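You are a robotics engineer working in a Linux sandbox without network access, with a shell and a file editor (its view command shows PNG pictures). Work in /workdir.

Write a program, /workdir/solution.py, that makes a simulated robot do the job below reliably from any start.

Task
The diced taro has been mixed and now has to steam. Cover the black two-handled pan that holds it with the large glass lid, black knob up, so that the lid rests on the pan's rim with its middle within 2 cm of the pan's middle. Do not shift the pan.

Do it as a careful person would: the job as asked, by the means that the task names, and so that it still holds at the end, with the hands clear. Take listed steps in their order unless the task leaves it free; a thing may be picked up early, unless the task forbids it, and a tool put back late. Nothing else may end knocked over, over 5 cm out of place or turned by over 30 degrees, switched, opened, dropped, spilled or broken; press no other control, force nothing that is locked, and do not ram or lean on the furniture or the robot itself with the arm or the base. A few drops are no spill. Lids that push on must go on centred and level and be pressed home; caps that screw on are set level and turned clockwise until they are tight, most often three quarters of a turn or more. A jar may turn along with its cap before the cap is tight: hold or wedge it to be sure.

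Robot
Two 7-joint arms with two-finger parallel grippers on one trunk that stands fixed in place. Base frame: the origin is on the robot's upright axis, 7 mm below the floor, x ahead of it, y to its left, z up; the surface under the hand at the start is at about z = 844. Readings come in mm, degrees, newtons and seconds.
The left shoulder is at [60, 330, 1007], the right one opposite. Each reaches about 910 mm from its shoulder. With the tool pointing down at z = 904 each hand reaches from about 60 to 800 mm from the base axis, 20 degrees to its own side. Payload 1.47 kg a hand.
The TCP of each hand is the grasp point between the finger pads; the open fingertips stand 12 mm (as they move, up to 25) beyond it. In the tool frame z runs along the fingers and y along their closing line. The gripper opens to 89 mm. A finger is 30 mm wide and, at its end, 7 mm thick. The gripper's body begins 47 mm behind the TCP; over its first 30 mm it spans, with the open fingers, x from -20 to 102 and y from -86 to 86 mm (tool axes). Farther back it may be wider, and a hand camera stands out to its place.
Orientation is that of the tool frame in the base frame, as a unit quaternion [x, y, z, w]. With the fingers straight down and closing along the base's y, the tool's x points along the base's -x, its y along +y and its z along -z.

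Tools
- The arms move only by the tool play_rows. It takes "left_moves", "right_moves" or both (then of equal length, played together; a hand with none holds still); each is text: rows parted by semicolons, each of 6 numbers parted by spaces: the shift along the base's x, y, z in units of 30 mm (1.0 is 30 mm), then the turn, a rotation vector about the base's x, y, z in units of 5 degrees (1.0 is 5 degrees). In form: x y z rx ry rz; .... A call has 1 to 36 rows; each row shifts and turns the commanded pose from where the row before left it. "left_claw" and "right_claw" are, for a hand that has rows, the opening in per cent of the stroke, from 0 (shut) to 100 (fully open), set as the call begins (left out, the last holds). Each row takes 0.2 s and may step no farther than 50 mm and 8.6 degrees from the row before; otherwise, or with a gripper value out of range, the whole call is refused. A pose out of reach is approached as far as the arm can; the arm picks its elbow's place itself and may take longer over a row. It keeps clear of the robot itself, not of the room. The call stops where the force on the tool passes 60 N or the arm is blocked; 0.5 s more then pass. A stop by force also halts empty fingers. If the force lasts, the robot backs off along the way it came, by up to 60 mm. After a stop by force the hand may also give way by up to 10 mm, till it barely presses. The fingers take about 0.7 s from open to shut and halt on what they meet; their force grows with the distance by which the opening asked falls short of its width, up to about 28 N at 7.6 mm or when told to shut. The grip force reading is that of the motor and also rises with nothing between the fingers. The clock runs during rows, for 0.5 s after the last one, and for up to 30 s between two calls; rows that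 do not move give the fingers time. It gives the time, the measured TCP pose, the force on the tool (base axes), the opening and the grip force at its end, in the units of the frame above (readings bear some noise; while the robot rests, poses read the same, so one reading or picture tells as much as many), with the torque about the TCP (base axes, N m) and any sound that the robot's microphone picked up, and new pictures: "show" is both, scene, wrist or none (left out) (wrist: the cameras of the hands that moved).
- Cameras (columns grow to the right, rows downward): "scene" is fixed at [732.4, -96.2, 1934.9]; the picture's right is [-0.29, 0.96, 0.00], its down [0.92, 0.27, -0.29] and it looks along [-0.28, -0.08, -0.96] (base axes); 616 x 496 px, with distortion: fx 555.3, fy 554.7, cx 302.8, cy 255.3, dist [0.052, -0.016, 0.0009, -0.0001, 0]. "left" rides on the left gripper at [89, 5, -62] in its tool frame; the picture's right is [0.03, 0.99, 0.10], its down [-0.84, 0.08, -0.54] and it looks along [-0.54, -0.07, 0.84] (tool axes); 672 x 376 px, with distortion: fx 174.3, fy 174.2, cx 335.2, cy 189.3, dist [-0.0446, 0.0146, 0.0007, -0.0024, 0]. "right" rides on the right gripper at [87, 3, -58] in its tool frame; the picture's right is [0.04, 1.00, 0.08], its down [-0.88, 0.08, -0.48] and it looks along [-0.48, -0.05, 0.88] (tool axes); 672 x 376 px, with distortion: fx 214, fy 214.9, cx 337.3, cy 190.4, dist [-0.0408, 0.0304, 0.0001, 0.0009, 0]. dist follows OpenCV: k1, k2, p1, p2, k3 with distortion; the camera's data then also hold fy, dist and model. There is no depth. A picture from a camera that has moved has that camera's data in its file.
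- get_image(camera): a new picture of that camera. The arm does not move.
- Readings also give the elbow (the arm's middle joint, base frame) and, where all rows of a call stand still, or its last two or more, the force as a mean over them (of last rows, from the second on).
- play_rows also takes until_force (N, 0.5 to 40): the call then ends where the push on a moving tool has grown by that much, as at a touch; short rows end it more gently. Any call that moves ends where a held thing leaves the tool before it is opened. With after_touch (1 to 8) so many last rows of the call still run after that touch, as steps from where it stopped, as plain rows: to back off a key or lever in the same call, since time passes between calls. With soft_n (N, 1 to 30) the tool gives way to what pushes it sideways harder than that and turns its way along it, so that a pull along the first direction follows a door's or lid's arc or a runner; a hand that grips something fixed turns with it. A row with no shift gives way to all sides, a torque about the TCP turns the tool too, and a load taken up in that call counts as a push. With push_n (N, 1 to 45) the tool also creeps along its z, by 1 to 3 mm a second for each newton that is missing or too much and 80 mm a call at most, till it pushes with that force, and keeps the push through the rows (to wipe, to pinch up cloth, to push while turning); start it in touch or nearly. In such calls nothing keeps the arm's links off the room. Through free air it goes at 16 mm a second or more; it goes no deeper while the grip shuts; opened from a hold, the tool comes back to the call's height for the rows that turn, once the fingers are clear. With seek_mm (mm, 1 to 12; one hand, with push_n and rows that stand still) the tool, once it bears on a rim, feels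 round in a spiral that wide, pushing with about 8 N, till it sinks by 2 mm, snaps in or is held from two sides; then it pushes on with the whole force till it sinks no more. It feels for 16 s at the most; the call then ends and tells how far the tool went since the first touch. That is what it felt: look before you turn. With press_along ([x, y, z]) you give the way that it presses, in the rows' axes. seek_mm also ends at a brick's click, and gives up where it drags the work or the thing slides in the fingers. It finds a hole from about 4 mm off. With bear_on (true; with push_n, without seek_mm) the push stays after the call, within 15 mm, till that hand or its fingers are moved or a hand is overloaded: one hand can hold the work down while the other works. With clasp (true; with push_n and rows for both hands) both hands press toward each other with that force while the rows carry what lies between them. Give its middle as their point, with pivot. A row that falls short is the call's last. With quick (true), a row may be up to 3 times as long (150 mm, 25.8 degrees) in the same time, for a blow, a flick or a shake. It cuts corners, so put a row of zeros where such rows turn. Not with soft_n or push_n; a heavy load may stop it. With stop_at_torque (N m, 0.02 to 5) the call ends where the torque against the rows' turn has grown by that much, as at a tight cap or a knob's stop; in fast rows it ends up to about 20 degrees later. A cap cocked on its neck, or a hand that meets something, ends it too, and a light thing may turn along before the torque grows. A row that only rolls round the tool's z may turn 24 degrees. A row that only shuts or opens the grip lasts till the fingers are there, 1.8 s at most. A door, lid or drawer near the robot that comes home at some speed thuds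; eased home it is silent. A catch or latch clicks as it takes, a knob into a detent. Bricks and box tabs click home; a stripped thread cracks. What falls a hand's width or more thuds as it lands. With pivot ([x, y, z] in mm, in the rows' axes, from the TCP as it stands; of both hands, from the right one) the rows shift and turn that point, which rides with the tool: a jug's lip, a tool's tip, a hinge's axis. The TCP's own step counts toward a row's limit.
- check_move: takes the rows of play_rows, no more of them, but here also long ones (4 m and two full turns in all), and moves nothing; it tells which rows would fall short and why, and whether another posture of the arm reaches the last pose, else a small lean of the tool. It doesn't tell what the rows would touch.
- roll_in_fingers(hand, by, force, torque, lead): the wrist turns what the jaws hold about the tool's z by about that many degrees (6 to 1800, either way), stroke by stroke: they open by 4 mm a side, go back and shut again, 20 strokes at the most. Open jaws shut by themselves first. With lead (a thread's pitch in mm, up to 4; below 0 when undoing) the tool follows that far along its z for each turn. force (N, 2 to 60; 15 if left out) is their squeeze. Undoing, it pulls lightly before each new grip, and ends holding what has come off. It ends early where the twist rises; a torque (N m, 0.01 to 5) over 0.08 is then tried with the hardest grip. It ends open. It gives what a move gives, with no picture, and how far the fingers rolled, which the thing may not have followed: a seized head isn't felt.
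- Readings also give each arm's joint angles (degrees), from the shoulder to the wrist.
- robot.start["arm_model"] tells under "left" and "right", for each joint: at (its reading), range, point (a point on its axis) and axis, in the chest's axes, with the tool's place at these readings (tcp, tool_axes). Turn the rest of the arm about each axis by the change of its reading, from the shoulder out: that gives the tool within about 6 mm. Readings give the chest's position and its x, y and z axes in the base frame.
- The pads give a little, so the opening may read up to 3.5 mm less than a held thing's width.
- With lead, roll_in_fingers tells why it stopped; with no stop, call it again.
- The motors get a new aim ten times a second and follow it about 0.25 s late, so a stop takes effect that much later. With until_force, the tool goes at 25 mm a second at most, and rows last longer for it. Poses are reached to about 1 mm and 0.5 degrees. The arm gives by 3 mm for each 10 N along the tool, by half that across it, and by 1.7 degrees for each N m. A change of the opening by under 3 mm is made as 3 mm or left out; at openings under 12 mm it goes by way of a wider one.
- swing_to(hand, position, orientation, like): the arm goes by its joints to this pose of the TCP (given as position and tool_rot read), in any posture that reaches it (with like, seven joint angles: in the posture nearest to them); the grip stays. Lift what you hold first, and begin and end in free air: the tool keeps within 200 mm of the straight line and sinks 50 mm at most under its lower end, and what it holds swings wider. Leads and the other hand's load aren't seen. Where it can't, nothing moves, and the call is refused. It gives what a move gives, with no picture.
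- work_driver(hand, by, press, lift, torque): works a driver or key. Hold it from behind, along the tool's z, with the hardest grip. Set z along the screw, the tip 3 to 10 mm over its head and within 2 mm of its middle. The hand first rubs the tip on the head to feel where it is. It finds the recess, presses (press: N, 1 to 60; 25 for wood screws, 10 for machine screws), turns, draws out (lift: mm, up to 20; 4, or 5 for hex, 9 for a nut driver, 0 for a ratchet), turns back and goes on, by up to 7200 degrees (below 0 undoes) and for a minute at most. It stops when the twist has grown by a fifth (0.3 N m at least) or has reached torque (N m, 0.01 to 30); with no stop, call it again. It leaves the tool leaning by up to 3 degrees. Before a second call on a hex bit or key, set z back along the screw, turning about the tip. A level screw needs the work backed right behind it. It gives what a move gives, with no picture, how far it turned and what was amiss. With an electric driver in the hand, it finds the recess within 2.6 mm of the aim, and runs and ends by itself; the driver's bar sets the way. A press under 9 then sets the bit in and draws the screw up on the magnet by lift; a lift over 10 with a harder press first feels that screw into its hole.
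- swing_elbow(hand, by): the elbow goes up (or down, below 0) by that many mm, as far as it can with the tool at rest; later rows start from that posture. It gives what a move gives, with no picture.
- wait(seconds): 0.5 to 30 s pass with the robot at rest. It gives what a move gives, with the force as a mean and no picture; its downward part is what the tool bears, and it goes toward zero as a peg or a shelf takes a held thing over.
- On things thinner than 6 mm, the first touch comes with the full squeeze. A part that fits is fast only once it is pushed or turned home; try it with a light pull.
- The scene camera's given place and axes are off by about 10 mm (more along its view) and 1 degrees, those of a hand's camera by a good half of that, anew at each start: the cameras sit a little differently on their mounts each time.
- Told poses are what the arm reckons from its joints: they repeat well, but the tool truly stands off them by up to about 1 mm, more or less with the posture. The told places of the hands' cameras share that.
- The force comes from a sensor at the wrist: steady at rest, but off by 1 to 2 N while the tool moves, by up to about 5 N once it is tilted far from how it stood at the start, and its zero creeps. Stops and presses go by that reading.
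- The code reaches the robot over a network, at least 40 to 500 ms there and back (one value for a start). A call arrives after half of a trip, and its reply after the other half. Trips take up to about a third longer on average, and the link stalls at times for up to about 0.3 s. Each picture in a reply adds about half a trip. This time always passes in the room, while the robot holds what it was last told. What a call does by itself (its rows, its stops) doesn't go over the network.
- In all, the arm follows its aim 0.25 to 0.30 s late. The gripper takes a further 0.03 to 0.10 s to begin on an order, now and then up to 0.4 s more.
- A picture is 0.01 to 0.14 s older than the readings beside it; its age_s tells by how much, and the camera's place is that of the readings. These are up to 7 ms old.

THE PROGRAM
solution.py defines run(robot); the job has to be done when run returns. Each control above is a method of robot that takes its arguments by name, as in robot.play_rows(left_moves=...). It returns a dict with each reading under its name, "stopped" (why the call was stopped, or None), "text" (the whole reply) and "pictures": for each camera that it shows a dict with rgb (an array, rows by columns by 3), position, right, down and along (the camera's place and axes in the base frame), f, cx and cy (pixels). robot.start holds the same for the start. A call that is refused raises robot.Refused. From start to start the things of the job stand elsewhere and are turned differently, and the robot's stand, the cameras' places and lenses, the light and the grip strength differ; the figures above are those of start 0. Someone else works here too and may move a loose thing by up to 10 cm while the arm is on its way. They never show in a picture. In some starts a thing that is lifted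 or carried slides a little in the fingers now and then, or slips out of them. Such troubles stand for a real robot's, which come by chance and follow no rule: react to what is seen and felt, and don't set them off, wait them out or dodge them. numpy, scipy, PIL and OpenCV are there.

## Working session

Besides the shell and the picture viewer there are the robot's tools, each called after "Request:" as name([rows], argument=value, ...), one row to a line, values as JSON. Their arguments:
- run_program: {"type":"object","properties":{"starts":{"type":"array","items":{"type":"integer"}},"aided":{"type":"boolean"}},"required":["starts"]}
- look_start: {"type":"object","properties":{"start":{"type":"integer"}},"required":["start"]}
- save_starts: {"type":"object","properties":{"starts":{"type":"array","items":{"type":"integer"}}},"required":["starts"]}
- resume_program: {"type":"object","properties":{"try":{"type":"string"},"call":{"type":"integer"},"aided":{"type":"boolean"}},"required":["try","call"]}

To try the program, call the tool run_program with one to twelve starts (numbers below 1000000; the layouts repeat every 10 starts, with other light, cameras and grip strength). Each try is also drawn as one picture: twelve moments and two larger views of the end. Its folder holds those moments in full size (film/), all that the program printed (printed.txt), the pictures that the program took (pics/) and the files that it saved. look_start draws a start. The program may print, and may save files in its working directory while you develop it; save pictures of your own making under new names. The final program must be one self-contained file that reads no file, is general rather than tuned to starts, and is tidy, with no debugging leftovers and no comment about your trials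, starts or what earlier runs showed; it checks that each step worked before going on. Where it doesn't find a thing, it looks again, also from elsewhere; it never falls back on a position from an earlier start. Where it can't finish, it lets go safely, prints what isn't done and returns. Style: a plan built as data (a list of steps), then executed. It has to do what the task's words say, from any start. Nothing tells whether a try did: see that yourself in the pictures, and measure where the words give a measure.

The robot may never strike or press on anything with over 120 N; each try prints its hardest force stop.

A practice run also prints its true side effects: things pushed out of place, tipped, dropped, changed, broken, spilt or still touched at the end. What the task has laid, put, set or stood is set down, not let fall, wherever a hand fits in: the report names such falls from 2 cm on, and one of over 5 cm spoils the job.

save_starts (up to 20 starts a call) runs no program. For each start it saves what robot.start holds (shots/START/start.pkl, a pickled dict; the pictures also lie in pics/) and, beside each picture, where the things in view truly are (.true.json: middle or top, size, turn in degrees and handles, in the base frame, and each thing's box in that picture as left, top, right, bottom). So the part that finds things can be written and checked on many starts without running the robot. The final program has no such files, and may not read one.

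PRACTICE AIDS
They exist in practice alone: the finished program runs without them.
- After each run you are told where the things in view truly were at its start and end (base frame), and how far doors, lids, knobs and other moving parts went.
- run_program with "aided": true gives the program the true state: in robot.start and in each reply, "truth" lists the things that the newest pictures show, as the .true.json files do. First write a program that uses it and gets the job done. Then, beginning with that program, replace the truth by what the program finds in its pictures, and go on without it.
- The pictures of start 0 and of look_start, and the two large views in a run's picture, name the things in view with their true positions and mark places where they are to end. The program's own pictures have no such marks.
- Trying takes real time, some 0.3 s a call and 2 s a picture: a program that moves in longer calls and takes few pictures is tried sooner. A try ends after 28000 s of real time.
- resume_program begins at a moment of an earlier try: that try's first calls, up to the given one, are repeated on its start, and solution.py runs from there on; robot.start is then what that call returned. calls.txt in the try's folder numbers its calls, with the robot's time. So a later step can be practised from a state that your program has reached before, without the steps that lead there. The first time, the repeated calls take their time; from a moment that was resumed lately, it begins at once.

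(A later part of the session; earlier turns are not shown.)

```bash
cd /workdir && sed -n 420,966p main.py
```

```text
    for tips, finest, count in (([guess.tip], 2.0, 3), (tilted, 3.5, 8)):
        rated = [item for tip in tips
                 for item in rings_near(view, replace(guess, tip=tip), reach, finest)]
        knobs = []
        for _, ring in sorted(rated, key=lambda item: -item[0]):
            is_rim = len(tips) > 1 and view.apart(ring.centre, pan.centre) < 45.0
            is_new = all(np.linalg.norm(ring.knob - knob) > 20.0 for knob in knobs)
            if len(knobs) < count and is_new and not is_rim and can_lie_so(ring, pan):
                knobs.append(ring.knob)
                yield ring


def sight_lid(view, ring):
    """Trace a candidate and tilt it till its knob stands on its axis; None if it is no lid."""
    for _ in range(3):
        trace = trace_edge(view, replace(ring, radius=ring.radius + 4.0))
        ring = trace and fit_ring([trace], ring, size=0.01).ring
        knob = ring and find_knob(view, ring)
        if not knob:
            return None
        offset = knob.middle - ring.knob
        if np.linalg.norm(offset) < 6.0:
            break
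        lever = ring.radius * (KNOB_RISE + ring.radius / np.linalg.norm(view.rays(ring.centre)))
        ring = ring.hung(knob.middle, ring.normal + offset / lever)
    cover = trace.cover(ring)
    return Sighting(cover * knob.votes, ring, trace, knob) if cover > LEAST_COVER else None


def find_lid(view, guess, pan, reach=190.0):
    """The best sighting of a ring with a knob near the guess; None if there is none."""
    sightings = []
    for ring in lid_candidates(view, guess, pan, reach):
        sighting = sight_lid(view, ring)
        if sighting and can_lie_so(sighting.ring, pan):
            sightings.append(sighting)
            if sighting.rating > 0.7 * CLEAR_KNOB and sighting.knob.votes > CLEAR_KNOB:
                break
    return max(sightings, key=lambda sighting: sighting.rating, default=None)


def spot_lid_at_pan(views, pan):
    """The rough place of a lid that lies on the pan or leans against it; None if unseen."""
    guess = Ring("lid", pan.centre - [60.0, 0.0, 40.0], RADIUS["lid"])
    sightings = filter(None, (find_lid(view, guess, pan, reach=300.0) for view in views))
    best = max(sightings, key=lambda sighting: sighting.rating, default=None)
    return best.ring if best and best.knob.votes > CLEAR_KNOB else None


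def follow_held_lid(view, lid, heading):
    """Where the lid hangs now, given where it would be had it not slid or swung in the fingers."""
    axes = (lid.rotation * turn_by(heading * UP)).as_matrix().T
    oval, hoop = knob_outline(lid.radius, heading), lid.radius * circle(90)
    knob_edges = EdgeMap(view, replace(lid, centre=lid.knob), 75.0, finest=0.6, faint=0.015)
    band_edges = EdgeMap(view, lid, 1.5 * lid.radius, finest=0.7, faint=0.02)

    def rate(changes):
        knobs = lid.knob + changes[:, :3] @ axes
        swings = turn_by(changes[:, 3:] @ axes[:2]).as_matrix().transpose(0, 2, 1)

        def support(edges, outline, blur):
            posed = knobs[:, None] + (edges.plane.points(outline) - lid.knob) @ swings
            return edges.support(outline, posed, blur)

        return (support(knob_edges, oval, 0.5) + 2 * support(band_edges, 0.97 * hoop, 2.0)
                - 1.2 * support(band_edges, 1.04 * hoop, 2.0)
                - np.abs(changes) @ [0.003, 0.003, 0.001, 0.012, 0.004])

    # A change is the knob's shift ahead, aside and up, then the lid's roll and pitch about it.
    change = np.array([0.0, 0.0, -10.5, 0.0, 0.0])
    for steps, counts in (((1.5, 1.5, 1.5, 0.0, 2.0), (8, 1, 11, 0, 7)),
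                          ((1.5, 1.5, 1.5, 1.5, 2.0), (2, 1, 7, 8, 3)),
                          ((0.5, 0.5, 0.5, 0.5, 0.5), (2, 2, 3, 2, 3))):
        changes = change + grid(*(np.arange(-count, count + 1) for count in counts)) * steps
        change = changes[np.argmax(rate(changes))]
    return lid.hung(lid.knob + change[:3] @ axes, turn_by(change[3:] @ axes[:2]).apply(lid.normal))


# ---------------------------------------------------------------- moving

class Hand:
    """One arm with its gripper and camera."""

    def __init__(self, robot, side):
        self.robot, self.side, self.reply = robot, side, robot.start
        self.inward = 1.0 if side == "right" else -1.0
        self.shoulder = np.add(robot.start["chest position"],
                               robot.start["arm_model"][side]["point"][0])
        self.camera = self.rotation.inv().apply(
            robot.start["pictures"][side]["position"] - self.position)
        self.mount = np.zeros(6)

    @property
    def position(self):
        return np.array(self.reply[f"{self.side}_position"], float)

    @property
    def rotation(self):
        return Rotation.from_quat(self.reply[f"{self.side}_tool_rot"])

    @property
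    def opening(self):
        return self.reply[f"{self.side}_opening"]

    @property
    def load(self):
        return -self.reply[f"{self.side}_force"][2]

    def bearing(self, point):
        x, y, _ = point - self.shoulder
        return float(np.degrees(np.arctan2(y, x)))

    def heading_of(self, rotation):
        """A tool's heading, counted so that no turn passes the end of the last joint's range."""
        x, y, _ = rotation.apply([0.0, 1.0, 0.0])
        return nearest_angle(np.degrees(np.arctan2(x, -y)), 40.0 * self.inward, 360.0)

    def rows_to(self, position, rotation, shares):
        """Rows that pass these shares of the straight way to a pose."""
        headings = [self.heading_of(end) for end in (self.rotation, rotation)]
        leans = Slerp([0, 1], turn_by(-np.outer(headings, UP))
                      * Rotation.concatenate([self.rotation, rotation]))
        shares = np.clip(np.r_[0.0, shares], 0, 1)
        poses = turn_by(np.outer(np.interp(shares, [0, 1], headings), UP)) * leans(shares)
        turns = (poses[1:] * poses[:-1].inv()).as_rotvec(degrees=True)
        rows = np.c_[np.outer(np.diff(shares), position - self.position) / 30.0, turns / 5.0]
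        return "; ".join(" ".join(f"{value:.4f}" for value in row) for row in rows)

    def play(self, rows, claw=None, look=False, **options):
        options[f"{self.side}_moves"] = rows
        if claw is not None:
            options[f"{self.side}_claw"] = claw
        self.reply = self.robot.play_rows(show="wrist" if look else "none", **options)
        return self.reply["stopped"]

    def way_to(self, position, rotation):
        return (np.linalg.norm(position - self.position),
                np.degrees((rotation * self.rotation.inv()).magnitude()))

    def move(self, position, rotation=None, pace=28.0, within=4.0, **options):
        """Ease to a pose at `pace` mm a row on average, come to rest and check the arrival."""
        rotation = self.rotation if rotation is None else rotation
        for _ in range(2):
            distance, angle = self.way_to(position, rotation)
            angle = max(angle, abs(self.heading_of(rotation) - self.heading_of(self.rotation)))
            count = int(np.clip(np.ceil(max(distance / pace, angle / 5.0)), 1, 34))
            steps = np.minimum(np.minimum(np.arange(count), np.arange(count)[::-1]) + 1.5, 3.5)
            shares = np.r_[np.cumsum(steps) / steps.sum(), 1.0, 1.0]
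            stopped = self.play(self.rows_to(position, rotation, shares), **options)
            require(not stopped, f"the arm {stopped}")
            if max(self.way_to(position, rotation)) < within:
                return
        raise Setback("the arm can't reach the pose")

    def feel(self, way, steps, **options):
        """Go along `way` in these steps till something is touched; tell whether it was."""
        rows = self.rows_to(self.position + way * np.sum(steps), self.rotation,
                            np.cumsum(steps) / np.sum(steps))
        return bool(self.play(rows, until_force=TOUCH_FORCE, **options))

    def set_claw(self, claw, look=False):
        self.play("0 0 0 0 0 0; 0 0 0 0 0 0; 0 0 0 0 0 0; 0 0 0 0 0 0", claw, look)

    def view(self):
        picture = (self.reply.get("pictures") or {}).get(self.side)
        picture = picture or self.robot.get_image(camera=self.side)["pictures"][self.side]
        return View(picture, self.mount)

    def look_from(self, eye, rotation, lowest=0.0):
        """Bring the camera to `eye`, or above it so that the TCP stays over `lowest`."""
        x, y, z = eye - rotation.apply(self.camera)
        self.move(np.array([x, y, max(z, lowest)]), rotation, within=40.0, look=True, claw=100)
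        return self.view()


# ---------------------------------------------------------------- the job

class Job:
    """What is known so far, and the actions that the plan is made of."""

    def __init__(self, robot):
        self.robot = robot
        self.hand, self.helper = Hand(robot, "right"), Hand(robot, "left")
        self.travel_height = max(self.hand.position[2], self.helper.position[2],
                                 self.hand.shoulder[2] + 150.0)
        self.start_views = [View(picture) for picture in robot.start["pictures"].values()]
        self.pan = self.pan_at_first = self.lid = None
        self.lid_radius = None    # once it is measured
        self.heading = None       # of the knob's long axis
        self.lean = None          # of the tool against the lid's axis
        self.hold = None          # the held lid's centre and axis in the tool frame
        self.picked_at = None     # the tool's pose at the grip
        self.first_drop = 0.0     # the knob under the TCP at the grip
        self.empty_load = 0.0

    # Looking

    def overviews(self):
        """Sets of views of the workplace: those of the start once, then new ones."""
        views, self.start_views = self.start_views, []
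        if views:
            yield views
        for hand in (self.hand, self.helper):
            self.park(hand)
        views = [View(self.robot.get_image(camera="scene")["pictures"]["scene"])]
        for x, y in ((480.0, -100.0), (400.0, -330.0), (620.0, -300.0)):
            for hand in (self.hand, self.helper):
                eye = np.array([x, y * hand.inward, self.travel_height + 90.0])
                views.append(hand.look_from(eye, leaning(10.0 * hand.inward, 30.0)))
                self.park(hand)
            yield [views[0], *views[-2:]]

    def park(self, hand):
        hand.move(np.array([330.0, -560.0 * hand.inward, self.travel_height]),
                  leaning(60.0 * hand.inward, 10.0), within=40.0)

    def look_at(self, ring, back, aside, above, turn):
        """Look down on a ring from a place given along and across the arm's bearing to it.

        All close views share one lean, so the camera's error along its view shifts
        every measured height alike. Near the pan the hand leaves room for a lid on top of it.
        """
        bearing = self.hand.bearing(ring.centre)
        heading = bearing + turn * self.hand.inward
        eye = (ring.centre + turn_by(bearing * UP).apply([-back, aside * self.hand.inward, above])
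               - above * np.tan(np.radians(self.lean - 25.0)) * level_direction(heading))
        headroom = np.interp(level_distance(eye, self.pan.centre), [270.0, 350.0], [115.0, 45.0])
        return self.hand.look_from(eye, leaning(heading, self.lean), self.pan.centre[2] + headroom)

    def spot_things(self):
        pan = lid = None
        for views in self.overviews():
            pan = pan or spot(views, "pan")
            lid = lid or spot(views, "lid") or pan and spot_lid_at_pan(views, pan)
            if pan and lid:
                break
        require(pan, "the pan isn't in sight")
        require(lid, "the lid isn't in sight")
        self.pan, self.lid = pan, lid

    def make_room(self):
        self.hand, self.helper = sorted(
            (self.hand, self.helper),
            key=lambda hand: level_distance(hand.shoulder, self.pan.centre))
        self.park(self.helper)

    def measure_pan(self):
        """Measure the rim from three sides, which also calibrates the hand's camera."""
        far = level_distance(self.hand.shoulder, self.pan.centre)
        self.lean = float(np.interp(far, [715.0, 805.0], [25.0, 45.0]))
        traces = []
        for place in PAN_VIEWS:
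            trace = find_pan(self.look_at(self.pan, *place), self.pan)
            require(trace, "the pan isn't where it was seen")
            traces.append(trace)
            fit = fit_ring(traces, self.pan, calibrate=True)
            require(fit.error < 1.8 and abs(fit.ring.radius / RADIUS["pan"] - 1) < 0.2,
                    "the views of the pan don't agree")
            self.pan = fit.ring
        self.hand.mount = fit.mount
        self.pan_at_first = self.pan_at_first or self.pan

    def survey_lid(self, places):
        """Measure the lid and its knob from two places; tell whether both views agree."""
        lid, sightings = replace(self.lid, radius=self.lid_radius or self.lid.radius), []
        for place in places:
            sighting = find_lid(self.look_at(lid, *place), lid, self.pan)
            if not sighting:
                return False
            sightings.append(sighting)
            lid = sighting.ring
            if sighting.knob.votes > CLEAR_KNOB:
                self.lid = lid
        traces, size = [sighting.trace for sighting in sightings], 0.3 if self.lid_radius else 6.0
        lid = fit_ring(traces, lid, size=size, tip=4.0).ring
        for slack in (8.0, 4.0):
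            traces = [trace_edge(trace.view, lid, slack) or trace for trace in traces]
            lid = fit_ring(traces, lid, size=size, tip=4.0).ring
        if lid.tilt < 2.5:
            lid = fit_ring(traces, replace(lid, tip=np.zeros(2)), size=size).ring
        agree = all(trace.cover(lid) > LEAST_COVER
                    and trace.view.apart(sighting.knob.middle, lid.knob) < 7.0
                    for trace, sighting in zip(traces, sightings))
        if not (agree and 0.96 < lid.radius / self.pan.radius < 1.16):
            return False
        self.lid, self.lid_radius, self.heading = lid, lid.radius, sightings[-1].knob.heading
        return True

    def survey_cover(self, places):
        """Measure a lid that lies flat on the pan by its knob; tell whether there is one."""
        radius = self.lid_radius or self.lid.radius
        seat, shifts = Ring("lid", self.pan.centre + UNDERSIDE * radius * UP, radius), []
        for place in places:
            view = self.look_at(seat, *place)
            knob = find_knob(view, seat)
            if not (knob and knob.votes > CLEAR_KNOB and pan_likeness(view, self.pan) > 0.4):
                return False
            shifts.append(knob.middle - seat.knob)
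        # A knob that stands too high or too low seems to be at two different places.
        if level_distance(*shifts) > 7.5:
            return False
        self.lid = replace(seat, centre=seat.centre + np.mean(shifts, axis=0))
        self.heading = knob.heading
        return True

    def measure_lid(self):
        at_pan = level_distance(self.lid.centre, self.pan.centre) < 190.0
        require(at_pan and self.survey_cover(SEAT_VIEWS[0])
                or any(self.survey_lid(places) for places in LID_VIEWS),
                "the lid isn't where it was expected")

    def gap_to_rim(self, lid):
        return lid.centre[2] - UNDERSIDE * lid.radius - self.pan.centre[2]

    def is_seated(self, lid):
        return (level_distance(lid.centre, self.pan.centre) < SEAT_TOLERANCE
                and abs(self.gap_to_rim(lid)) < 8.0)

    # Taking the lid

    def hover_pose(self):
        """Over the knob, set to close across its narrow way."""
        rotation = self.lid.rotation * leaning(self.heading, self.lean)
        return self.lid.knob + HOVER * self.lid.normal - level_direction(self.heading), rotation

    def confirm_lid(self):
        """The lid and its heading as seen now, by knob or edge, if it has kept its place."""
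        view = self.hand.view()
        knob = find_knob(view, self.lid)
        if knob and knob.votes > CLEAR_KNOB:
            lid = self.lid.hung(knob.middle, self.lid.normal)
            heading = nearest_angle(knob.heading, self.heading, 180.0)
        else:
            trace = trace_edge(view, self.lid)
            lid, heading = trace and fit_ring([trace], self.lid, size=0.01).ring, self.heading
            require(lid and trace.cover(lid) > LEAST_COVER, "the lid is no longer under the hand")
        require(np.linalg.norm(lid.centre - self.lid.centre) < 8.0
                and abs(heading - self.heading) < 15.0, "the lid has moved")
        return lid, heading

    def aim_at_knob(self):
        hand = self.hand
        self.heading = nearest_angle(
            self.heading, hand.bearing(self.lid.centre) + 10.0 * hand.inward, 180.0)
        hand.move(*self.hover_pose(), look=True)
        self.lid, heading = self.confirm_lid()
        self.heading = (self.heading + heading) / 2
        hand.move(*self.hover_pose(), claw=72)
        self.empty_load = hand.load

    def straddle_knob(self):
        """Go down till the fingertips touch the glass, then leave them room to close."""
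        hand, normal = self.hand, self.lid.normal
        require(hand.feel(-normal, 6 * [5.0] + 28 * [2.5]), "the fingers didn't meet the lid")
        touched = hand.position
        require((touched - self.lid.knob) @ normal < 18.0 and hand.feel(-normal, 6 * [1.0]),
                "the fingers stopped short of the glass")
        hand.move(touched + 6.0 * normal, look=True)
        self.confirm_lid()

    def grip_knob(self):
        hand = self.hand
        hand.set_claw(0, look=True)
        require(self.knob_in_fingers(), "the fingers didn't close on the knob")
        self.picked_at = hand.position, hand.rotation
        closing = hand.rotation.apply([0.0, 1.0, 0.0])
        centring = closing * (closing @ (hand.position - self.lid.knob))
        self.note_hold(replace(self.lid, centre=self.lid.centre + centring))
        self.check_hold()
        self.first_drop = self.knob_drop()

    def knob_in_fingers(self):
        return 0.75 < self.hand.opening / (KNOB_WIDTH * self.lid.radius) < 1.25

    def note_hold(self, lid):
        self.lid = lid
        self.hold = self.hand.rotation.inv().apply([lid.centre - self.hand.position, lid.normal])

    def carried_lid(self):
        """Where the lid is if it has kept its place in the hand."""
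        offset, normal = self.hand.rotation.apply(self.hold)
        return replace(self.lid, centre=self.hand.position + offset, tip=tip_toward(normal))

    def check_hold(self):
        require(self.knob_in_fingers(), "the lid has left the fingers")
        lid = self.carried_lid()
        heading = self.hand.heading_of(lid.rotation.inv() * self.hand.rotation)
        self.note_hold(follow_held_lid(self.hand.view(), lid, heading))

    def knob_drop(self):
        lid = self.carried_lid()
        return (self.hand.position - lid.knob) @ lid.normal

    def raise_lid(self, rise, rotation, pace):
        self.hand.move(self.hand.position + rise * UP, rotation, pace, look=True)
        self.check_hold()
        require(self.knob_drop() - self.first_drop < MOST_SLIDE, "the lid has slid in the fingers")
        require(self.hand.load - self.empty_load > LEAST_WEIGHT, "the lid's weight isn't felt")

    def take_weight(self):
        self.raise_lid(16.0, self.hand.rotation, pace=5.0)

    def lift_lid(self):
        self.raise_lid(max(CLEARANCE - self.gap_to_rim(self.lid), 2.5 * self.lid.tilt),
                       leaning(self.heading, self.lean), pace=20.0)

    # Covering the pan

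    def bring_over_pan(self, **options):
        """Hold the lid level, with its middle over the pan's."""
        rotation = leaning(self.hand.bearing(self.pan.centre), self.lean)
        levelling = np.degrees(np.cross(rotation.apply(self.hold[1]), UP))
        if np.linalg.norm(levelling) > 3.0:
            rotation = turn_by(levelling) * rotation
        centre = self.pan.centre + (CLEARANCE + UNDERSIDE * self.lid.radius) * UP
        self.hand.move(centre - rotation.apply(self.hold[0]), rotation, **options)

    def carry_to_pan(self):
        """Carry the lid over the pan and line it up by the rim, as seen through the glass."""
        for _ in range(4):
            self.bring_over_pan(look=True)
            self.check_hold()
            view = self.hand.view()
            rims = rims_near(view, self.pan, 0.4)
            trace = rims and trace_edge(view, rims[0], 8.0)
            require(trace, "the pan isn't under the lid", "find the pan and the lid")
            self.pan = fit_ring([trace], self.pan, height=0.2, size=0.01).ring
            if level_distance(self.lid.centre, self.pan.centre) < 4.0 and self.lid.tilt < 4.0:
                return
        raise Setback("the lid won't line up with the pan")

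    def lower_lid(self):
        """Lower the lid till the rim bears it; line it up anew if it or the pan has shifted."""
        for _ in range(3):
            gap = self.gap_to_rim(self.lid)
            way = np.r_[(self.pan.centre - self.lid.centre)[:2] / max(gap, 10.0), -1.0]
            touched = self.hand.feel(way, 10 * [max(gap - 9.0, 1.0) / 10] + 20 * [1.2], look=True)
            self.check_hold()
            pan_stayed = all(level_distance(rim.centre, self.pan.centre) < 20.0
                             for rim in rims_near(self.hand.view(), self.pan, 0.5))
            if touched and pan_stayed and self.is_seated(self.lid):
                return
            self.carry_to_pan()
        raise Setback("the lid didn't come to rest on the rim", "find the pan and the lid")

    def let_go(self):
        self.hand.set_claw(85)
        require(self.hand.opening > 60.0, "the fingers didn't open")
        self.hold = None
        self.hand.move(self.hand.position + 70.0 * UP, pace=15.0, within=30.0)

    def inspect(self):
        require(any(self.survey_cover(places) for places in SEAT_VIEWS)
                and self.is_seated(self.lid), "the lid doesn't lie centred on the rim")

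    def withdraw(self):
        self.park(self.hand)

    def report(self):
        offset = level_distance(self.lid.centre, self.pan.centre)
        shift = level_distance(self.pan.centre, self.pan_at_first.centre)
        print(f"The lid rests on the rim, {offset:.0f} mm from the pan's middle.")
        if shift > 10.0:
            print(f"Not done: keeping the pan in its place; it has shifted by {shift:.0f} mm.")

    # After a setback

    def put_lid_back(self):
        """Set the held lid down where it was taken from."""
        hand, (place, rotation) = self.hand, self.picked_at
        if level_distance(hand.position, place) > 10.0:
            rise = max(CLEARANCE - self.gap_to_rim(self.carried_lid()), 0.0)
            hand.move(hand.position + rise * UP, within=15.0)
        hand.move(np.r_[place[:2], hand.position[2]], rotation)
        height = hand.position[2] - place[2] - (self.knob_drop() - self.first_drop)
        if height > 30.0:
            hand.move(hand.position - (height - 25.0) * UP, pace=20.0)
        hand.feel(-UP, 16 * [(min(max(height, 0.0), 30.0) + 6.0) / 16])

    def free_hand(self):
        """Leave the hand empty, open and clear of the things."""
        hand = self.hand
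        if self.hold is not None:
            try:
                hand.set_claw(0)
                if self.knob_in_fingers():
                    self.put_lid_back()
            except Setback:
                hand.set_claw(0)
                if self.knob_in_fingers():
                    hand.feel(-UP, 36 * [5.0])
            # A lid that was lost under way lies a little back along the hand's path.
            back = (self.picked_at[0] - hand.position) * [1.0, 1.0, 0.0]
            centre = self.carried_lid().centre + back * 80.0 / max(np.linalg.norm(back), 160.0)
            centre[2] = min(centre[2], self.pan.centre[2] - 60.0)
            self.lid, self.hold = Ring("lid", centre, self.lid.radius), None
        if hand.opening < 70.0:
            hand.set_claw(85)
            hand.move(hand.position + 70.0 * UP, pace=15.0, within=60.0)


Step = namedtuple("Step", "name action resume_at")

PLAN = [
    Step("find the pan and the lid", Job.spot_things, "find the pan and the lid"),
    Step("move the idle arm aside", Job.make_room, "move the idle arm aside"),
    Step("measure the pan", Job.measure_pan, "find the pan and the lid"),
    Step("measure the lid", Job.measure_lid, "find the pan and the lid"),
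    Step("aim at the knob", Job.aim_at_knob, "measure the lid"),
    Step("straddle the knob", Job.straddle_knob, "measure the lid"),
    Step("grip the knob", Job.grip_knob, "measure the lid"),
    Step("take the lid's weight", Job.take_weight, "measure the lid"),
    Step("lift the lid", Job.lift_lid, "measure the lid"),
    Step("carry the lid over the pan", Job.carry_to_pan, "measure the lid"),
    Step("lower the lid onto the rim", Job.lower_lid, "measure the lid"),
    Step("let go", Job.let_go, "measure the lid"),
    Step("check the lid's seat", Job.inspect, "measure the lid"),
    Step("take the hand away", Job.withdraw, "take the hand away"),
]


def attempt(job, name, action):
    """Run an action; print and return its trouble, if it has any."""
    try:
        action(job)
    except (Setback, job.robot.Refused, ValueError) as trouble:
        print(f"Setback in '{name}': {trouble}.")
        return trouble
    return None


def run(robot):
    job, names, setbacks, index = Job(robot), [step.name for step in PLAN], Counter(), 0
    while index < len(PLAN):
        step = PLAN[index]
        trouble = attempt(job, step.name, step.action)
        if trouble is None:
            index += 1
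            continue
        attempt(job, "free the hand", Job.free_hand)
        setbacks[step.name] += 1
        if setbacks[step.name] >= TRIES:
            attempt(job, "take the hand away", Job.withdraw)
            print("Not done: " + ", ".join(names[index:]) + ".")
            return
        index = names.index(getattr(trouble, "resume_at", None) or step.resume_at)
    job.report()
```

```bash
cd /workdir && awk 'length>100{print FILENAME": "FNR}' main.py; python3 -m pyflakes main.py 2>&1 | head; python3 - <<'E'
import ast,re
src=open('main.py').read()
t=ast.parse(src)
names=set()
for n in ast.walk(t):
    if isinstance(n,(ast.FunctionDef,ast.ClassDef)): names.add(n.name)
    if isinstance(n,ast.Name) and isinstance(n.ctx,ast.Store): names.add(n.id)
    if isinstance(n,ast.alias): names.add(n.asname or n.name)
    if isinstance(n,ast.arg): names.add(n.arg)
for k in sorted(names):
    if len(re.findall(r'\b'+k+r'\b',src))<2: print('unused',k)
E
ls runs | tail -15
```

```text
python3.13: No module named pyflakes
unused run
008_start1
008_start3
008_start4
008_start5
008_start8
009_start30
009_start31
009_start32
009_start33
009_start34
009_start35
009_start36
009_start37
009_start38
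009_start39
```

```bash
cd /workdir && cp main.py solution.py && python3 -c "import solution; print(len(solution.PLAN))" && grep -nE "open\(|truth|pickle|imwrite|np\.save" solution.py; echo done
```

```text
14
done
```

Request:
run_program(starts=[40,41,42,43,44,45,46,47,48,49])

```text
start 40: the program ran to its end; ended at 80 s after 21 calls; force stops 0; side effects: none; picture: runs/010_start40/film.png
truly, at the start (base frame, mm): glass pan lid middle [336.0, -26.0, 877.0], turned -78.0 degrees; rim of the kadai top [729.0, -227.0, 947.0], turned -172.0 degrees; front left burner knob middle [501.0, -49.0, 860.0], turned to 0.0 degrees (shut 0.0, open 180.0); back left burner knob middle [497.0, -131.0, 860.0], turned to 0.0 degrees (shut 0.0, open 180.0); large burner cap middle [640.0, 36.0, 856.0], turned -93.0 degrees; middle burner knob middle [493.0, -212.0, 860.0], turned to 0.0 degrees (shut 0.0, open 180.0); back right burner knob middle [489.0, -293.0, 860.0], turned to 0.0 degrees (shut 0.0, open 180.0); front right burner knob middle [484.0, -375.0, 860.0], turned to 0.0 degrees (shut 0.0, open 180.0); left pan support middle [756.0, 34.0, 862.0], turned -93.0 degrees; trivet middle [357.0, 415.0, 853.0], turned -72.0 degrees
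truly, at the end (base frame, mm): glass pan lid middle [728.0, -227.0, 979.0], turned -170.0 degrees; trivet middle [357.0, 415.0, 853.0], turned -72.0 degrees; dish cloth middle [427.0, 675.0, 857.0], its own corners [[405.0, 703.0, 845.0], [361.0, 638.0, 858.0], [396.0, 577.0, 847.0], [505.0, 679.0, 845.0]], 37% lying open; front right burner knob middle [484.0, -375.0, 860.0], turned to 0.0 degrees (shut 0.0, open 180.0); wooden spatula middle [556.0, -730.0, 853.0], turned -2.0 degrees; medium burner cap middle [613.0, -475.0, 856.0], turned -93.0 degrees; steel serving bowl middle [638.0, 653.0, 881.0], turned -93.0 degrees
truly, parts that move: front left burner knob turns from 0 (shut) to 180 (open) degrees: 0 at the start, 0 to 0 on the way, 0 at the end; back left burner knob turns from 0 (shut) to 180 (open) degrees: 0 at the start, 0 to 0 on the way, 0 at the end; middle burner knob turns from 0 (shut) to 180 (open) degrees: 0 at the start, 0 to 0 on the way, 0 at the end; back right burner knob turns from 0 (shut) to 180 (open) degrees: 0 at the start, 0 to 0 on the way, 0 at the end; front right burner knob turns from 0 (shut) to 180 (open) degrees: 0 at the start, 0 to 0 on the way, 0 at the end; glass hob cover turns from 0 (shut) to 93 (open) degrees: 87.1 at the start, 87.1 to 87.1 on the way, 87.1 at the end
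The lid rests on the rim, 1 mm from the pan's middle.

start 41: the program ran to its end; ended at 106 s after 30 calls; force stops 0; side effects: none; picture: runs/010_start41/film.png
truly, at the start (base frame, mm): glass pan lid middle [366.0, 54.0, 840.0], turned -100.0 degrees; rim of the kadai top [729.0, -179.0, 908.0], turned 163.0 degrees; back right burner knob middle [499.0, -226.0, 824.0], turned to 0.0 degrees (shut 0.0, open 180.0); middle burner knob middle [505.0, -147.0, 824.0], turned to 0.0 degrees (shut 0.0, open 180.0); front left burner knob middle [516.0, 11.0, 824.0], turned to 0.0 degrees (shut 0.0, open 180.0); front right burner knob middle [493.0, -305.0, 824.0], turned to 0.0 degrees (shut 0.0, open 180.0); back left burner knob middle [510.0, -68.0, 824.0], turned to 0.0 degrees (shut 0.0, open 180.0)
truly, at the end (base frame, mm): glass pan lid middle [729.0, -178.0, 940.0], turned -170.0 degrees; trivet middle [441.0, 412.0, 817.0], turned -126.0 degrees; dish cloth middle [457.0, 716.0, 821.0], its own corners [[436.0, 744.0, 810.0], [392.0, 682.0, 822.0], [425.0, 622.0, 811.0], [533.0, 719.0, 810.0]], 37% lying open; wooden spatula middle [569.0, -625.0, 817.0], turned -10.0 degrees
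truly, parts that move: back right burner knob turns from 0 (shut) to 180 (open) degrees: 0 at the start, 0 to 0 on the way, 0 at the end; middle burner knob turns from 0 (shut) to 180 (open) degrees: 0 at the start, 0 to 0 on the way, 0 at the end; front left burner knob turns from 0 (shut) to 180 (open) degrees: 0 at the start, 0 to 0 on the way, 0 at the end; front right burner knob turns from 0 (shut) to 180 (open) degrees: 0 at the start, 0 to 0 on the way, 0 at the end; back left burner knob turns from 0 (shut) to 180 (open) degrees: 0 at the start, 0 to 0 on the way, 0 at the end; glass hob cover turns from 0 (shut) to 93 (open) degrees: 87.2 at the start, 87.2 to 87.2 on the way, 87.2 at the end; oven door turns from 0 (shut) to 88 (open) degrees: -0 at the start, -0 to -0 on the way, -0 at the end
Setback in 'straddle the knob': the lid is no longer under the hand.
The lid rests on the rim, 1 mm from the pan's middle.

start 42: the program ran to its end; ended at 81 s after 21 calls; force stops 0; side effects: none; picture: runs/010_start42/film.png
truly, at the start (base frame, mm): glass pan lid middle [352.0, 143.0, 875.0], turned 97.0 degrees; rim of the kadai top [756.0, -130.0, 945.0], turned -92.0 degrees; front left burner knob middle [530.0, 45.0, 858.0], turned to 0.0 degrees (shut 0.0, open 180.0); back left burner knob middle [525.0, -37.0, 858.0], turned to 0.0 degrees (shut 0.0, open 180.0); back right burner knob middle [516.0, -199.0, 858.0], turned to 0.0 degrees (shut 0.0, open 180.0); middle burner knob middle [520.0, -118.0, 858.0], turned to 0.0 degrees (shut 0.0, open 180.0); front right burner knob middle [511.0, -280.0, 858.0], turned to 0.0 degrees (shut 0.0, open 180.0); large burner cap middle [669.0, 129.0, 855.0], turned -93.0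 degrees; trivet middle [441.0, 453.0, 852.0], turned -33.0 degrees
truly, at the end (base frame, mm): glass pan lid middle [757.0, -130.0, 977.0], turned 16.0 degrees; trivet middle [441.0, 453.0, 852.0], turned -33.0 degrees; dish cloth middle [460.0, 767.0, 856.0], its own corners [[438.0, 796.0, 844.0], [394.0, 732.0, 857.0], [428.0, 670.0, 845.0], [538.0, 771.0, 844.0]], 37% lying open; wooden spatula middle [566.0, -604.0, 851.0], turned -8.0 degrees
truly, parts that move: front left burner knob turns from 0 (shut) to 180 (open) degrees: 0 at the start, 0 to 0 on the way, 0 at the end; back left burner knob turns from 0 (shut) to 180 (open) degrees: 0 at the start, 0 to 0 on the way, 0 at the end; back right burner knob turns from 0 (shut) to 180 (open) degrees: 0 at the start, 0 to 0 on the way, 0 at the end; middle burner knob turns from 0 (shut) to 180 (open) degrees: 0 at the start, 0 to 0 on the way, 0 at the end; front right burner knob turns from 0 (shut) to 180 (open) degrees: 0 at the start, 0 to 0 on the way, 0 at the end; glass hob cover turns from 0 (shut) to 93 (open) degrees: 90.8 at the start, 90.8 to 90.8 on the way, 90.8 at the end
The lid rests on the rim, 0 mm from the pan's middle.

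start 43: the program ran to its end; ended at 78 s after 21 calls; force stops 0; side effects: none; picture: runs/010_start43/film.png
truly, at the start (base frame, mm): glass pan lid middle [306.0, -9.0, 850.0], turned -6.0 degrees; rim of the kadai top [710.0, -62.0, 920.0], turned 17.0 degrees; front left burner knob middle [469.0, 92.0, 833.0], turned to 0.0 degrees (shut 0.0, open 180.0); back right burner knob middle [490.0, -149.0, 833.0], turned to 0.0 degrees (shut 0.0, open 180.0); middle burner knob middle [483.0, -68.0, 833.0], turned to 0.0 degrees (shut 0.0, open 180.0); back left burner knob middle [476.0, 12.0, 833.0], turned to 0.0 degrees (shut 0.0, open 180.0); front right burner knob middle [497.0, -229.0, 833.0], turned to 0.0 degrees (shut 0.0, open 180.0); large burner cap middle [594.0, 195.0, 830.0], turned -85.0 degrees
truly, at the end (base frame, mm): glass pan lid middle [711.0, -62.0, 952.0], turned 23.0 degrees; rim of the kadai top [710.0, -62.0, 920.0], turned 17.0 degrees; trivet middle [292.0, 487.0, 827.0], turned -43.0 degrees; dish cloth middle [298.0, 791.0, 831.0], its own corners [[273.0, 816.0, 819.0], [239.0, 747.0, 832.0], [281.0, 691.0, 821.0], [374.0, 806.0, 819.0]], 37% lying open
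truly, parts that move: front left burner knob turns from 0 (shut) to 180 (open) degrees: 0 at the start, 0 to 0 on the way, 0 at the end; back right burner knob turns from 0 (shut) to 180 (open) degrees: 0 at the start, 0 to 0 on the way, 0 at the end; middle burner knob turns from 0 (shut) to 180 (open) degrees: 0 at the start, 0 to 0 on the way, 0 at the end; back left burner knob turns from 0 (shut) to 180 (open) degrees: 0 at the start, 0 to 0 on the way, 0 at the end; front right burner knob turns from 0 (shut) to 180 (open) degrees: 0 at the start, 0 to 0 on the way, 0 at the end; glass hob cover turns from 0 (shut) to 93 (open) degrees: 89.3 at the start, 89.3 to 89.3 on the way, 89.3 at the end
The lid rests on the rim, 1 mm from the pan's middle.

start 44: the program ran to its end; ended at 108 s after 30 calls; force stops 0; side effects: none; picture: runs/010_start44/film.png
truly, at the start (base frame, mm): glass pan lid middle [351.0, -63.0, 861.0], turned -90.0 degrees; rim of the kadai top [760.0, -217.0, 930.0], turned 10.0 degrees; front left burner knob middle [539.0, -18.0, 844.0], turned to 0.0 degrees (shut 0.0, open 180.0); back left burner knob middle [532.0, -98.0, 844.0], turned to 0.0 degrees (shut 0.0, open 180.0); middle burner knob middle [525.0, -178.0, 844.0], turned to 0.0 degrees (shut 0.0, open 180.0); front right burner knob middle [512.0, -337.0, 844.0], turned to 0.0 degrees (shut 0.0, open 180.0); back right burner knob middle [519.0, -257.0, 844.0], turned to 0.0 degrees (shut 0.0, open 180.0); large burner cap middle [678.0, 62.0, 841.0], turned -95.0 degrees; medium burner cap middle [635.0, -439.0, 841.0], turned -95.0 degrees
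truly, at the end (base frame, mm): glass pan lid middle [759.0, -217.0, 962.0], turned -169.0 degrees; trivet middle [405.0, 415.0, 838.0], turned -120.0 degrees; dish cloth middle [489.0, 696.0, 842.0], its own corners [[469.0, 725.0, 830.0], [424.0, 662.0, 843.0], [456.0, 601.0, 831.0], [566.0, 698.0, 830.0]], 37% lying open; front right burner knob middle [512.0, -337.0, 844.0], turned to 0.0 degrees (shut 0.0, open 180.0); wooden spatula middle [596.0, -646.0, 837.0], turned -14.0 degrees; steel cup of turmeric middle [544.0, -775.0, 846.0], turned -95.0 degrees
truly, parts that move: front left burner knob turns from 0 (shut) to 180 (open) degrees: 0 at the start, 0 to 0 on the way, 0 at the end; back left burner knob turns from 0 (shut) to 180 (open) degrees: 0 at the start, 0 to 0 on the way, 0 at the end; middle burner knob turns from 0 (shut) to 180 (open) degrees: 0 at the start, 0 to 0 on the way, 0 at the end; front right burner knob turns from 0 (shut) to 180 (open) degrees: 0 at the start, 0 to 0 on the way, 0 at the end; back right burner knob turns from 0 (shut) to 180 (open) degrees: 0 at the start, 0 to 0 on the way, 0 at the end; glass hob cover turns from 0 (shut) to 93 (open) degrees: 93 at the start, 93 to 93 on the way, 93 at the end
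Setback in 'straddle the knob': the lid is no longer under the hand.
The lid rests on the rim, 1 mm from the pan's middle.

start 45: the program ran to its end; ended at 112 s after 34 calls; force stops 0; side effects: none; picture: runs/010_start45/film.png
truly, at the start (base frame, mm): glass pan lid middle [367.0, 3.0, 833.0], turned 59.0 degrees; rim of the kadai top [737.0, -129.0, 901.0], turned -31.0 degrees; front left burner knob middle [516.0, 22.0, 817.0], turned to 0.0 degrees (shut 0.0, open 180.0); back right burner knob middle [521.0, -214.0, 817.0], turned to 0.0 degrees (shut 0.0, open 180.0); middle burner knob middle [520.0, -135.0, 817.0], turned to 0.0 degrees (shut 0.0, open 180.0); back left burner knob middle [518.0, -56.0, 817.0], turned to 0.0 degrees (shut 0.0, open 180.0); front right burner knob middle [523.0, -292.0, 817.0], turned to 0.0 degrees (shut 0.0, open 180.0); trivet middle [365.0, 401.0, 810.0], turned -118.0 degrees; large burner cap middle [643.0, 120.0, 813.0], turned -88.0 degrees
truly, at the end (base frame, mm): glass pan lid middle [737.0, -128.0, 932.0], turned 17.0 degrees; trivet middle [365.0, 401.0, 810.0], turned -118.0 degrees; dish cloth middle [391.0, 714.0, 814.0], its own corners [[368.0, 740.0, 803.0], [331.0, 674.0, 815.0], [368.0, 618.0, 804.0], [466.0, 724.0, 803.0]], 37% lying open; steel serving bowl middle [596.0, 709.0, 838.0], turned -89.0 degrees
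truly, parts that move: front left burner knob turns from 0 (shut) to 180 (open) degrees: 0 at the start, 0 to 0 on the way, 0 at the end; back right burner knob turns from 0 (shut) to 180 (open) degrees: 0 at the start, 0 to 0 on the way, 0 at the end; middle burner knob turns from 0 (shut) to 180 (open) degrees: 0 at the start, 0 to 0 on the way, 0 at the end; back left burner knob turns from 0 (shut) to 180 (open) degrees: 0 at the start, 0 to 0 on the way, 0 at the end; front right burner knob turns from 0 (shut) to 180 (open) degrees: 0 at the start, 0 to 0 on the way, 0 at the end; glass hob cover turns from 0 (shut) to 93 (open) degrees: 86.6 at the start, 86.6 to 86.6 on the way, 86.6 at the end; oven door turns from 0 (shut) to 88 (open) degrees: -0 at the start, -0 to -0 on the way, -0 at the end
Setback in 'lift the lid': the arm stopped in row 6 (right hand): the held thing left the tool; the commanded pose is now the measured one.
The lid rests on the rim, 1 mm from the pan's middle.

start 46: the program ran to its end; ended at 78 s after 21 calls; force stops 0; side effects: none; picture: runs/010_start46/film.png
truly, at the start (base frame, mm): glass pan lid middle [372.0, 92.0, 883.0], turned -22.0 degrees; rim of the kadai top [773.0, -160.0, 954.0], turned -91.0 degrees; back right burner knob middle [528.0, -219.0, 866.0], turned to 0.0 degrees (shut 0.0, open 180.0); middle burner knob middle [536.0, -137.0, 866.0], turned to 0.0 degrees (shut 0.0, open 180.0); front right burner knob middle [520.0, -301.0, 866.0], turned to 0.0 degrees (shut 0.0, open 180.0); back left burner knob middle [544.0, -55.0, 866.0], turned to 0.0 degrees (shut 0.0, open 180.0); front left burner knob middle [552.0, 28.0, 866.0], turned to 0.0 degrees (shut 0.0,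 open 180.0)
truly, at the end (base frame, mm): glass pan lid middle [773.0, -159.0, 987.0], turned 12.0 degrees; trivet middle [502.0, 518.0, 859.0], turned -106.0 degrees; dish cloth middle [508.0, 763.0, 863.0], its own corners [[488.0, 793.0, 851.0], [441.0, 730.0, 864.0], [473.0, 666.0, 852.0], [588.0, 764.0, 851.0]], 37% lying open; steel cup of turmeric middle [549.0, -752.0, 868.0], turned -96.0 degrees; front right burner knob middle [520.0, -301.0, 866.0], turned to 0.0 degrees (shut 0.0, open 180.0)
truly, parts that move: back right burner knob turns from 0 (shut) to 180 (open) degrees: 0 at the start, 0 to 0 on the way, 0 at the end; middle burner knob turns from 0 (shut) to 180 (open) degrees: 0 at the start, 0 to 0 on the way, 0 at the end; front right burner knob turns from 0 (shut) to 180 (open) degrees: 0 at the start, 0 to 0 on the way, 0 at the end; back left burner knob turns from 0 (shut) to 180 (open) degrees: 0 at the start, 0 to 0 on the way, 0 at the end; front left burner knob turns from 0 (shut) to 180 (open) degrees: 0 at the start, 0 to 0 on the way, 0 at the end; glass hob cover turns from 0 (shut) to 93 (open) degrees: 86.9 at the start, 86.9 to 86.9 on the way, 86.9 at the end
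The lid rests on the rim, 2 mm from the pan's middle.

start 47: the program ran to its end; ended at 80 s after 21 calls; force stops 0; side effects: none; picture: runs/010_start47/film.png
truly, at the start (base frame, mm): glass pan lid middle [335.0, -11.0, 867.0], turned 157.0 degrees; rim of the kadai top [737.0, -77.0, 937.0], turned -140.0 degrees; front left burner knob middle [486.0, 83.0, 850.0], turned to 0.0 degrees (shut 0.0, open 180.0); back left burner knob middle [491.0, 2.0, 850.0], turned to 0.0 degrees (shut 0.0, open 180.0); middle burner knob middle [495.0, -80.0, 850.0], turned to 0.0 degrees (shut 0.0, open 180.0); large burner cap middle [610.0, 183.0, 846.0], turned -87.0 degrees; front right burner knob middle [503.0, -243.0, 850.0], turned to 0.0 degrees (shut 0.0, open 180.0); back right burner knob middle [499.0, -161.0, 850.0], turned to 0.0 degrees (shut 0.0, open 180.0)
truly, at the end (base frame, mm): glass pan lid middle [738.0, -77.0, 969.0], turned -160.0 degrees; rim of the kadai top [737.0, -77.0, 937.0], turned -140.0 degrees; trivet middle [347.0, 483.0, 843.0], turned -33.0 degrees; dish cloth middle [337.0, 797.0, 847.0], its own corners [[312.0, 823.0, 835.0], [275.0, 754.0, 848.0], [316.0, 696.0, 837.0], [414.0, 809.0, 835.0]], 37% lying open
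truly, parts that move: front left burner knob turns from 0 (shut) to 180 (open) degrees: 0 at the start, 0 to 0 on the way, 0 at the end; back left burner knob turns from 0 (shut) to 180 (open) degrees: 0 at the start, 0 to 0 on the way, 0 at the end; middle burner knob turns from 0 (shut) to 180 (open) degrees: 0 at the start, 0 to 0 on the way, 0 at the end; front right burner knob turns from 0 (shut) to 180 (open) degrees: 0 at the start, 0 to 0 on the way, 0 at the end; back right burner knob turns from 0 (shut) to 180 (open) degrees: 0 at the start, 0 to 0 on the way, 0 at the end; glass hob cover turns from 0 (shut) to 93 (open) degrees: 87.3 at the start, 87.3 to 87.3 on the way, 87.3 at the end
The lid rests on the rim, 1 mm from the pan's middle.

start 48: the program ran to its end; ended at 171 s after 62 calls; force stops 0; side effects: none; picture: runs/010_start48/film.png
truly, at the start (base frame, mm): glass pan lid middle [332.0, 50.0, 856.0], turned 69.0 degrees; rim of the kadai top [715.0, -163.0, 925.0], turned 153.0 degrees; front left burner knob middle [499.0, 15.0, 839.0], turned to 0.0 degrees (shut 0.0, open 180.0); middle burner knob middle [493.0, -146.0, 839.0], turned to 0.0 degrees (shut 0.0, open 180.0); back right burner knob middle [490.0, -227.0, 839.0], turned to 0.0 degrees (shut 0.0, open 180.0); back left burner knob middle [496.0, -66.0, 839.0], turned to 0.0 degrees (shut 0.0, open 180.0); front right burner knob middle [487.0, -307.0, 839.0], turned to 0.0 degrees (shut 0.0, open 180.0); large burner cap middle [634.0, 102.0, 836.0], turned -92.0 degrees; trivet middle [344.0, 398.0, 833.0], turned -127.0 degrees
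truly, at the end (base frame, mm): glass pan lid middle [715.0, -162.0, 957.0], turned 15.0 degrees; trivet middle [344.0, 398.0, 833.0], turned -127.0 degrees; dish cloth middle [413.0, 730.0, 837.0], its own corners [[391.0, 757.0, 825.0], [349.0, 693.0, 837.0], [384.0, 633.0, 826.0], [490.0, 735.0, 825.0]], 37% lying open
truly, parts that move: front left burner knob turns from 0 (shut) to 180 (open) degrees: 0 at the start, 0 to 0 on the way, 0 at the end; middle burner knob turns from 0 (shut) to 180 (open) degrees: 0 at the start, 0 to 0 on the way, 0 at the end; back right burner knob turns from 0 (shut) to 180 (open) degrees: 0 at the start, 0 to 0 on the way, 0 at the end; back left burner knob turns from 0 (shut) to 180 (open) degrees: 0 at the start, 0 to 0 on the way, 0 at the end; front right burner knob turns from 0 (shut) to 180 (open) degrees: 0 at the start, 0 to 0 on the way, 0 at the end; glass hob cover turns from 0 (shut) to 93 (open) degrees: 90.2 at the start, 90.2 to 90.2 on the way, 90.2 at the end
Setback in 'take the lid's weight': the lid has slid in the fingers.
Setback in 'take the lid's weight': the lid has slid in the fingers.
Setback in 'lift the lid': the arm stopped in row 7 (right hand): the held thing left the tool; the commanded pose is now the measured one.
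The lid rests on the rim, 0 mm from the pan's middle.

start 49: the program ran to its end; ended at 79 s after 21 calls; force stops 0; side effects: none; picture: runs/010_start49/film.png
truly, at the start (base frame, mm): glass pan lid middle [366.0, -46.0, 856.0], turned -7.0 degrees; rim of the kadai top [763.0, -104.0, 924.0], turned 24.0 degrees; front left burner knob middle [512.0, 50.0, 839.0], turned to 0.0 degrees (shut 0.0, open 180.0); trivet middle [348.0, 310.0, 833.0], turned -109.0 degrees; back left burner knob middle [520.0, -29.0, 839.0], turned to 0.0 degrees (shut 0.0, open 180.0); large burner cap middle [633.0, 153.0, 836.0], turned -84.0 degrees; middle burner knob middle [528.0, -108.0, 839.0], turned to 0.0 degrees (shut 0.0, open 180.0); back right burner knob middle [536.0, -187.0, 839.0], turned to 0.0 degrees (shut 0.0, open 180.0); front right burner knob middle [544.0, -266.0, 839.0], turned to 0.0 degrees (shut 0.0, open 180.0)
truly, at the end (base frame, mm): glass pan lid middle [761.0, -104.0, 956.0], turned 17.0 degrees; rim of the kadai top [763.0, -104.0, 924.0], turned 24.0 degrees; dish cloth middle [331.0, 736.0, 837.0], its own corners [[306.0, 761.0, 825.0], [273.0, 692.0, 837.0], [316.0, 638.0, 827.0], [405.0, 752.0, 825.0]], 37% lying open; trivet middle [348.0, 310.0, 833.0], turned -109.0 degrees; steel serving bowl middle [538.0, 748.0, 860.0], turned -84.0 degrees
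truly, parts that move: front left burner knob turns from 0 (shut) to 180 (open) degrees: 0 at the start, 0 to 0 on the way, 0 at the end; back left burner knob turns from 0 (shut) to 180 (open) degrees: 0 at the start, 0 to 0 on the way, 0 at the end; middle burner knob turns from 0 (shut) to 180 (open) degrees: 0 at the start, 0 to 0 on the way, 0 at the end; back right burner knob turns from 0 (shut) to 180 (open) degrees: 0 at the start, 0 to 0 on the way, 0 at the end; front right burner knob turns from 0 (shut) to 180 (open) degrees: 0 at the start, 0 to 0 on the way, 0 at the end; glass hob cover turns from 0 (shut) to 93 (open) degrees: 93 at the start, 93 to 93 on the way, 93 at the end
The lid rests on the rim, 2 mm from the pan's middle.
```

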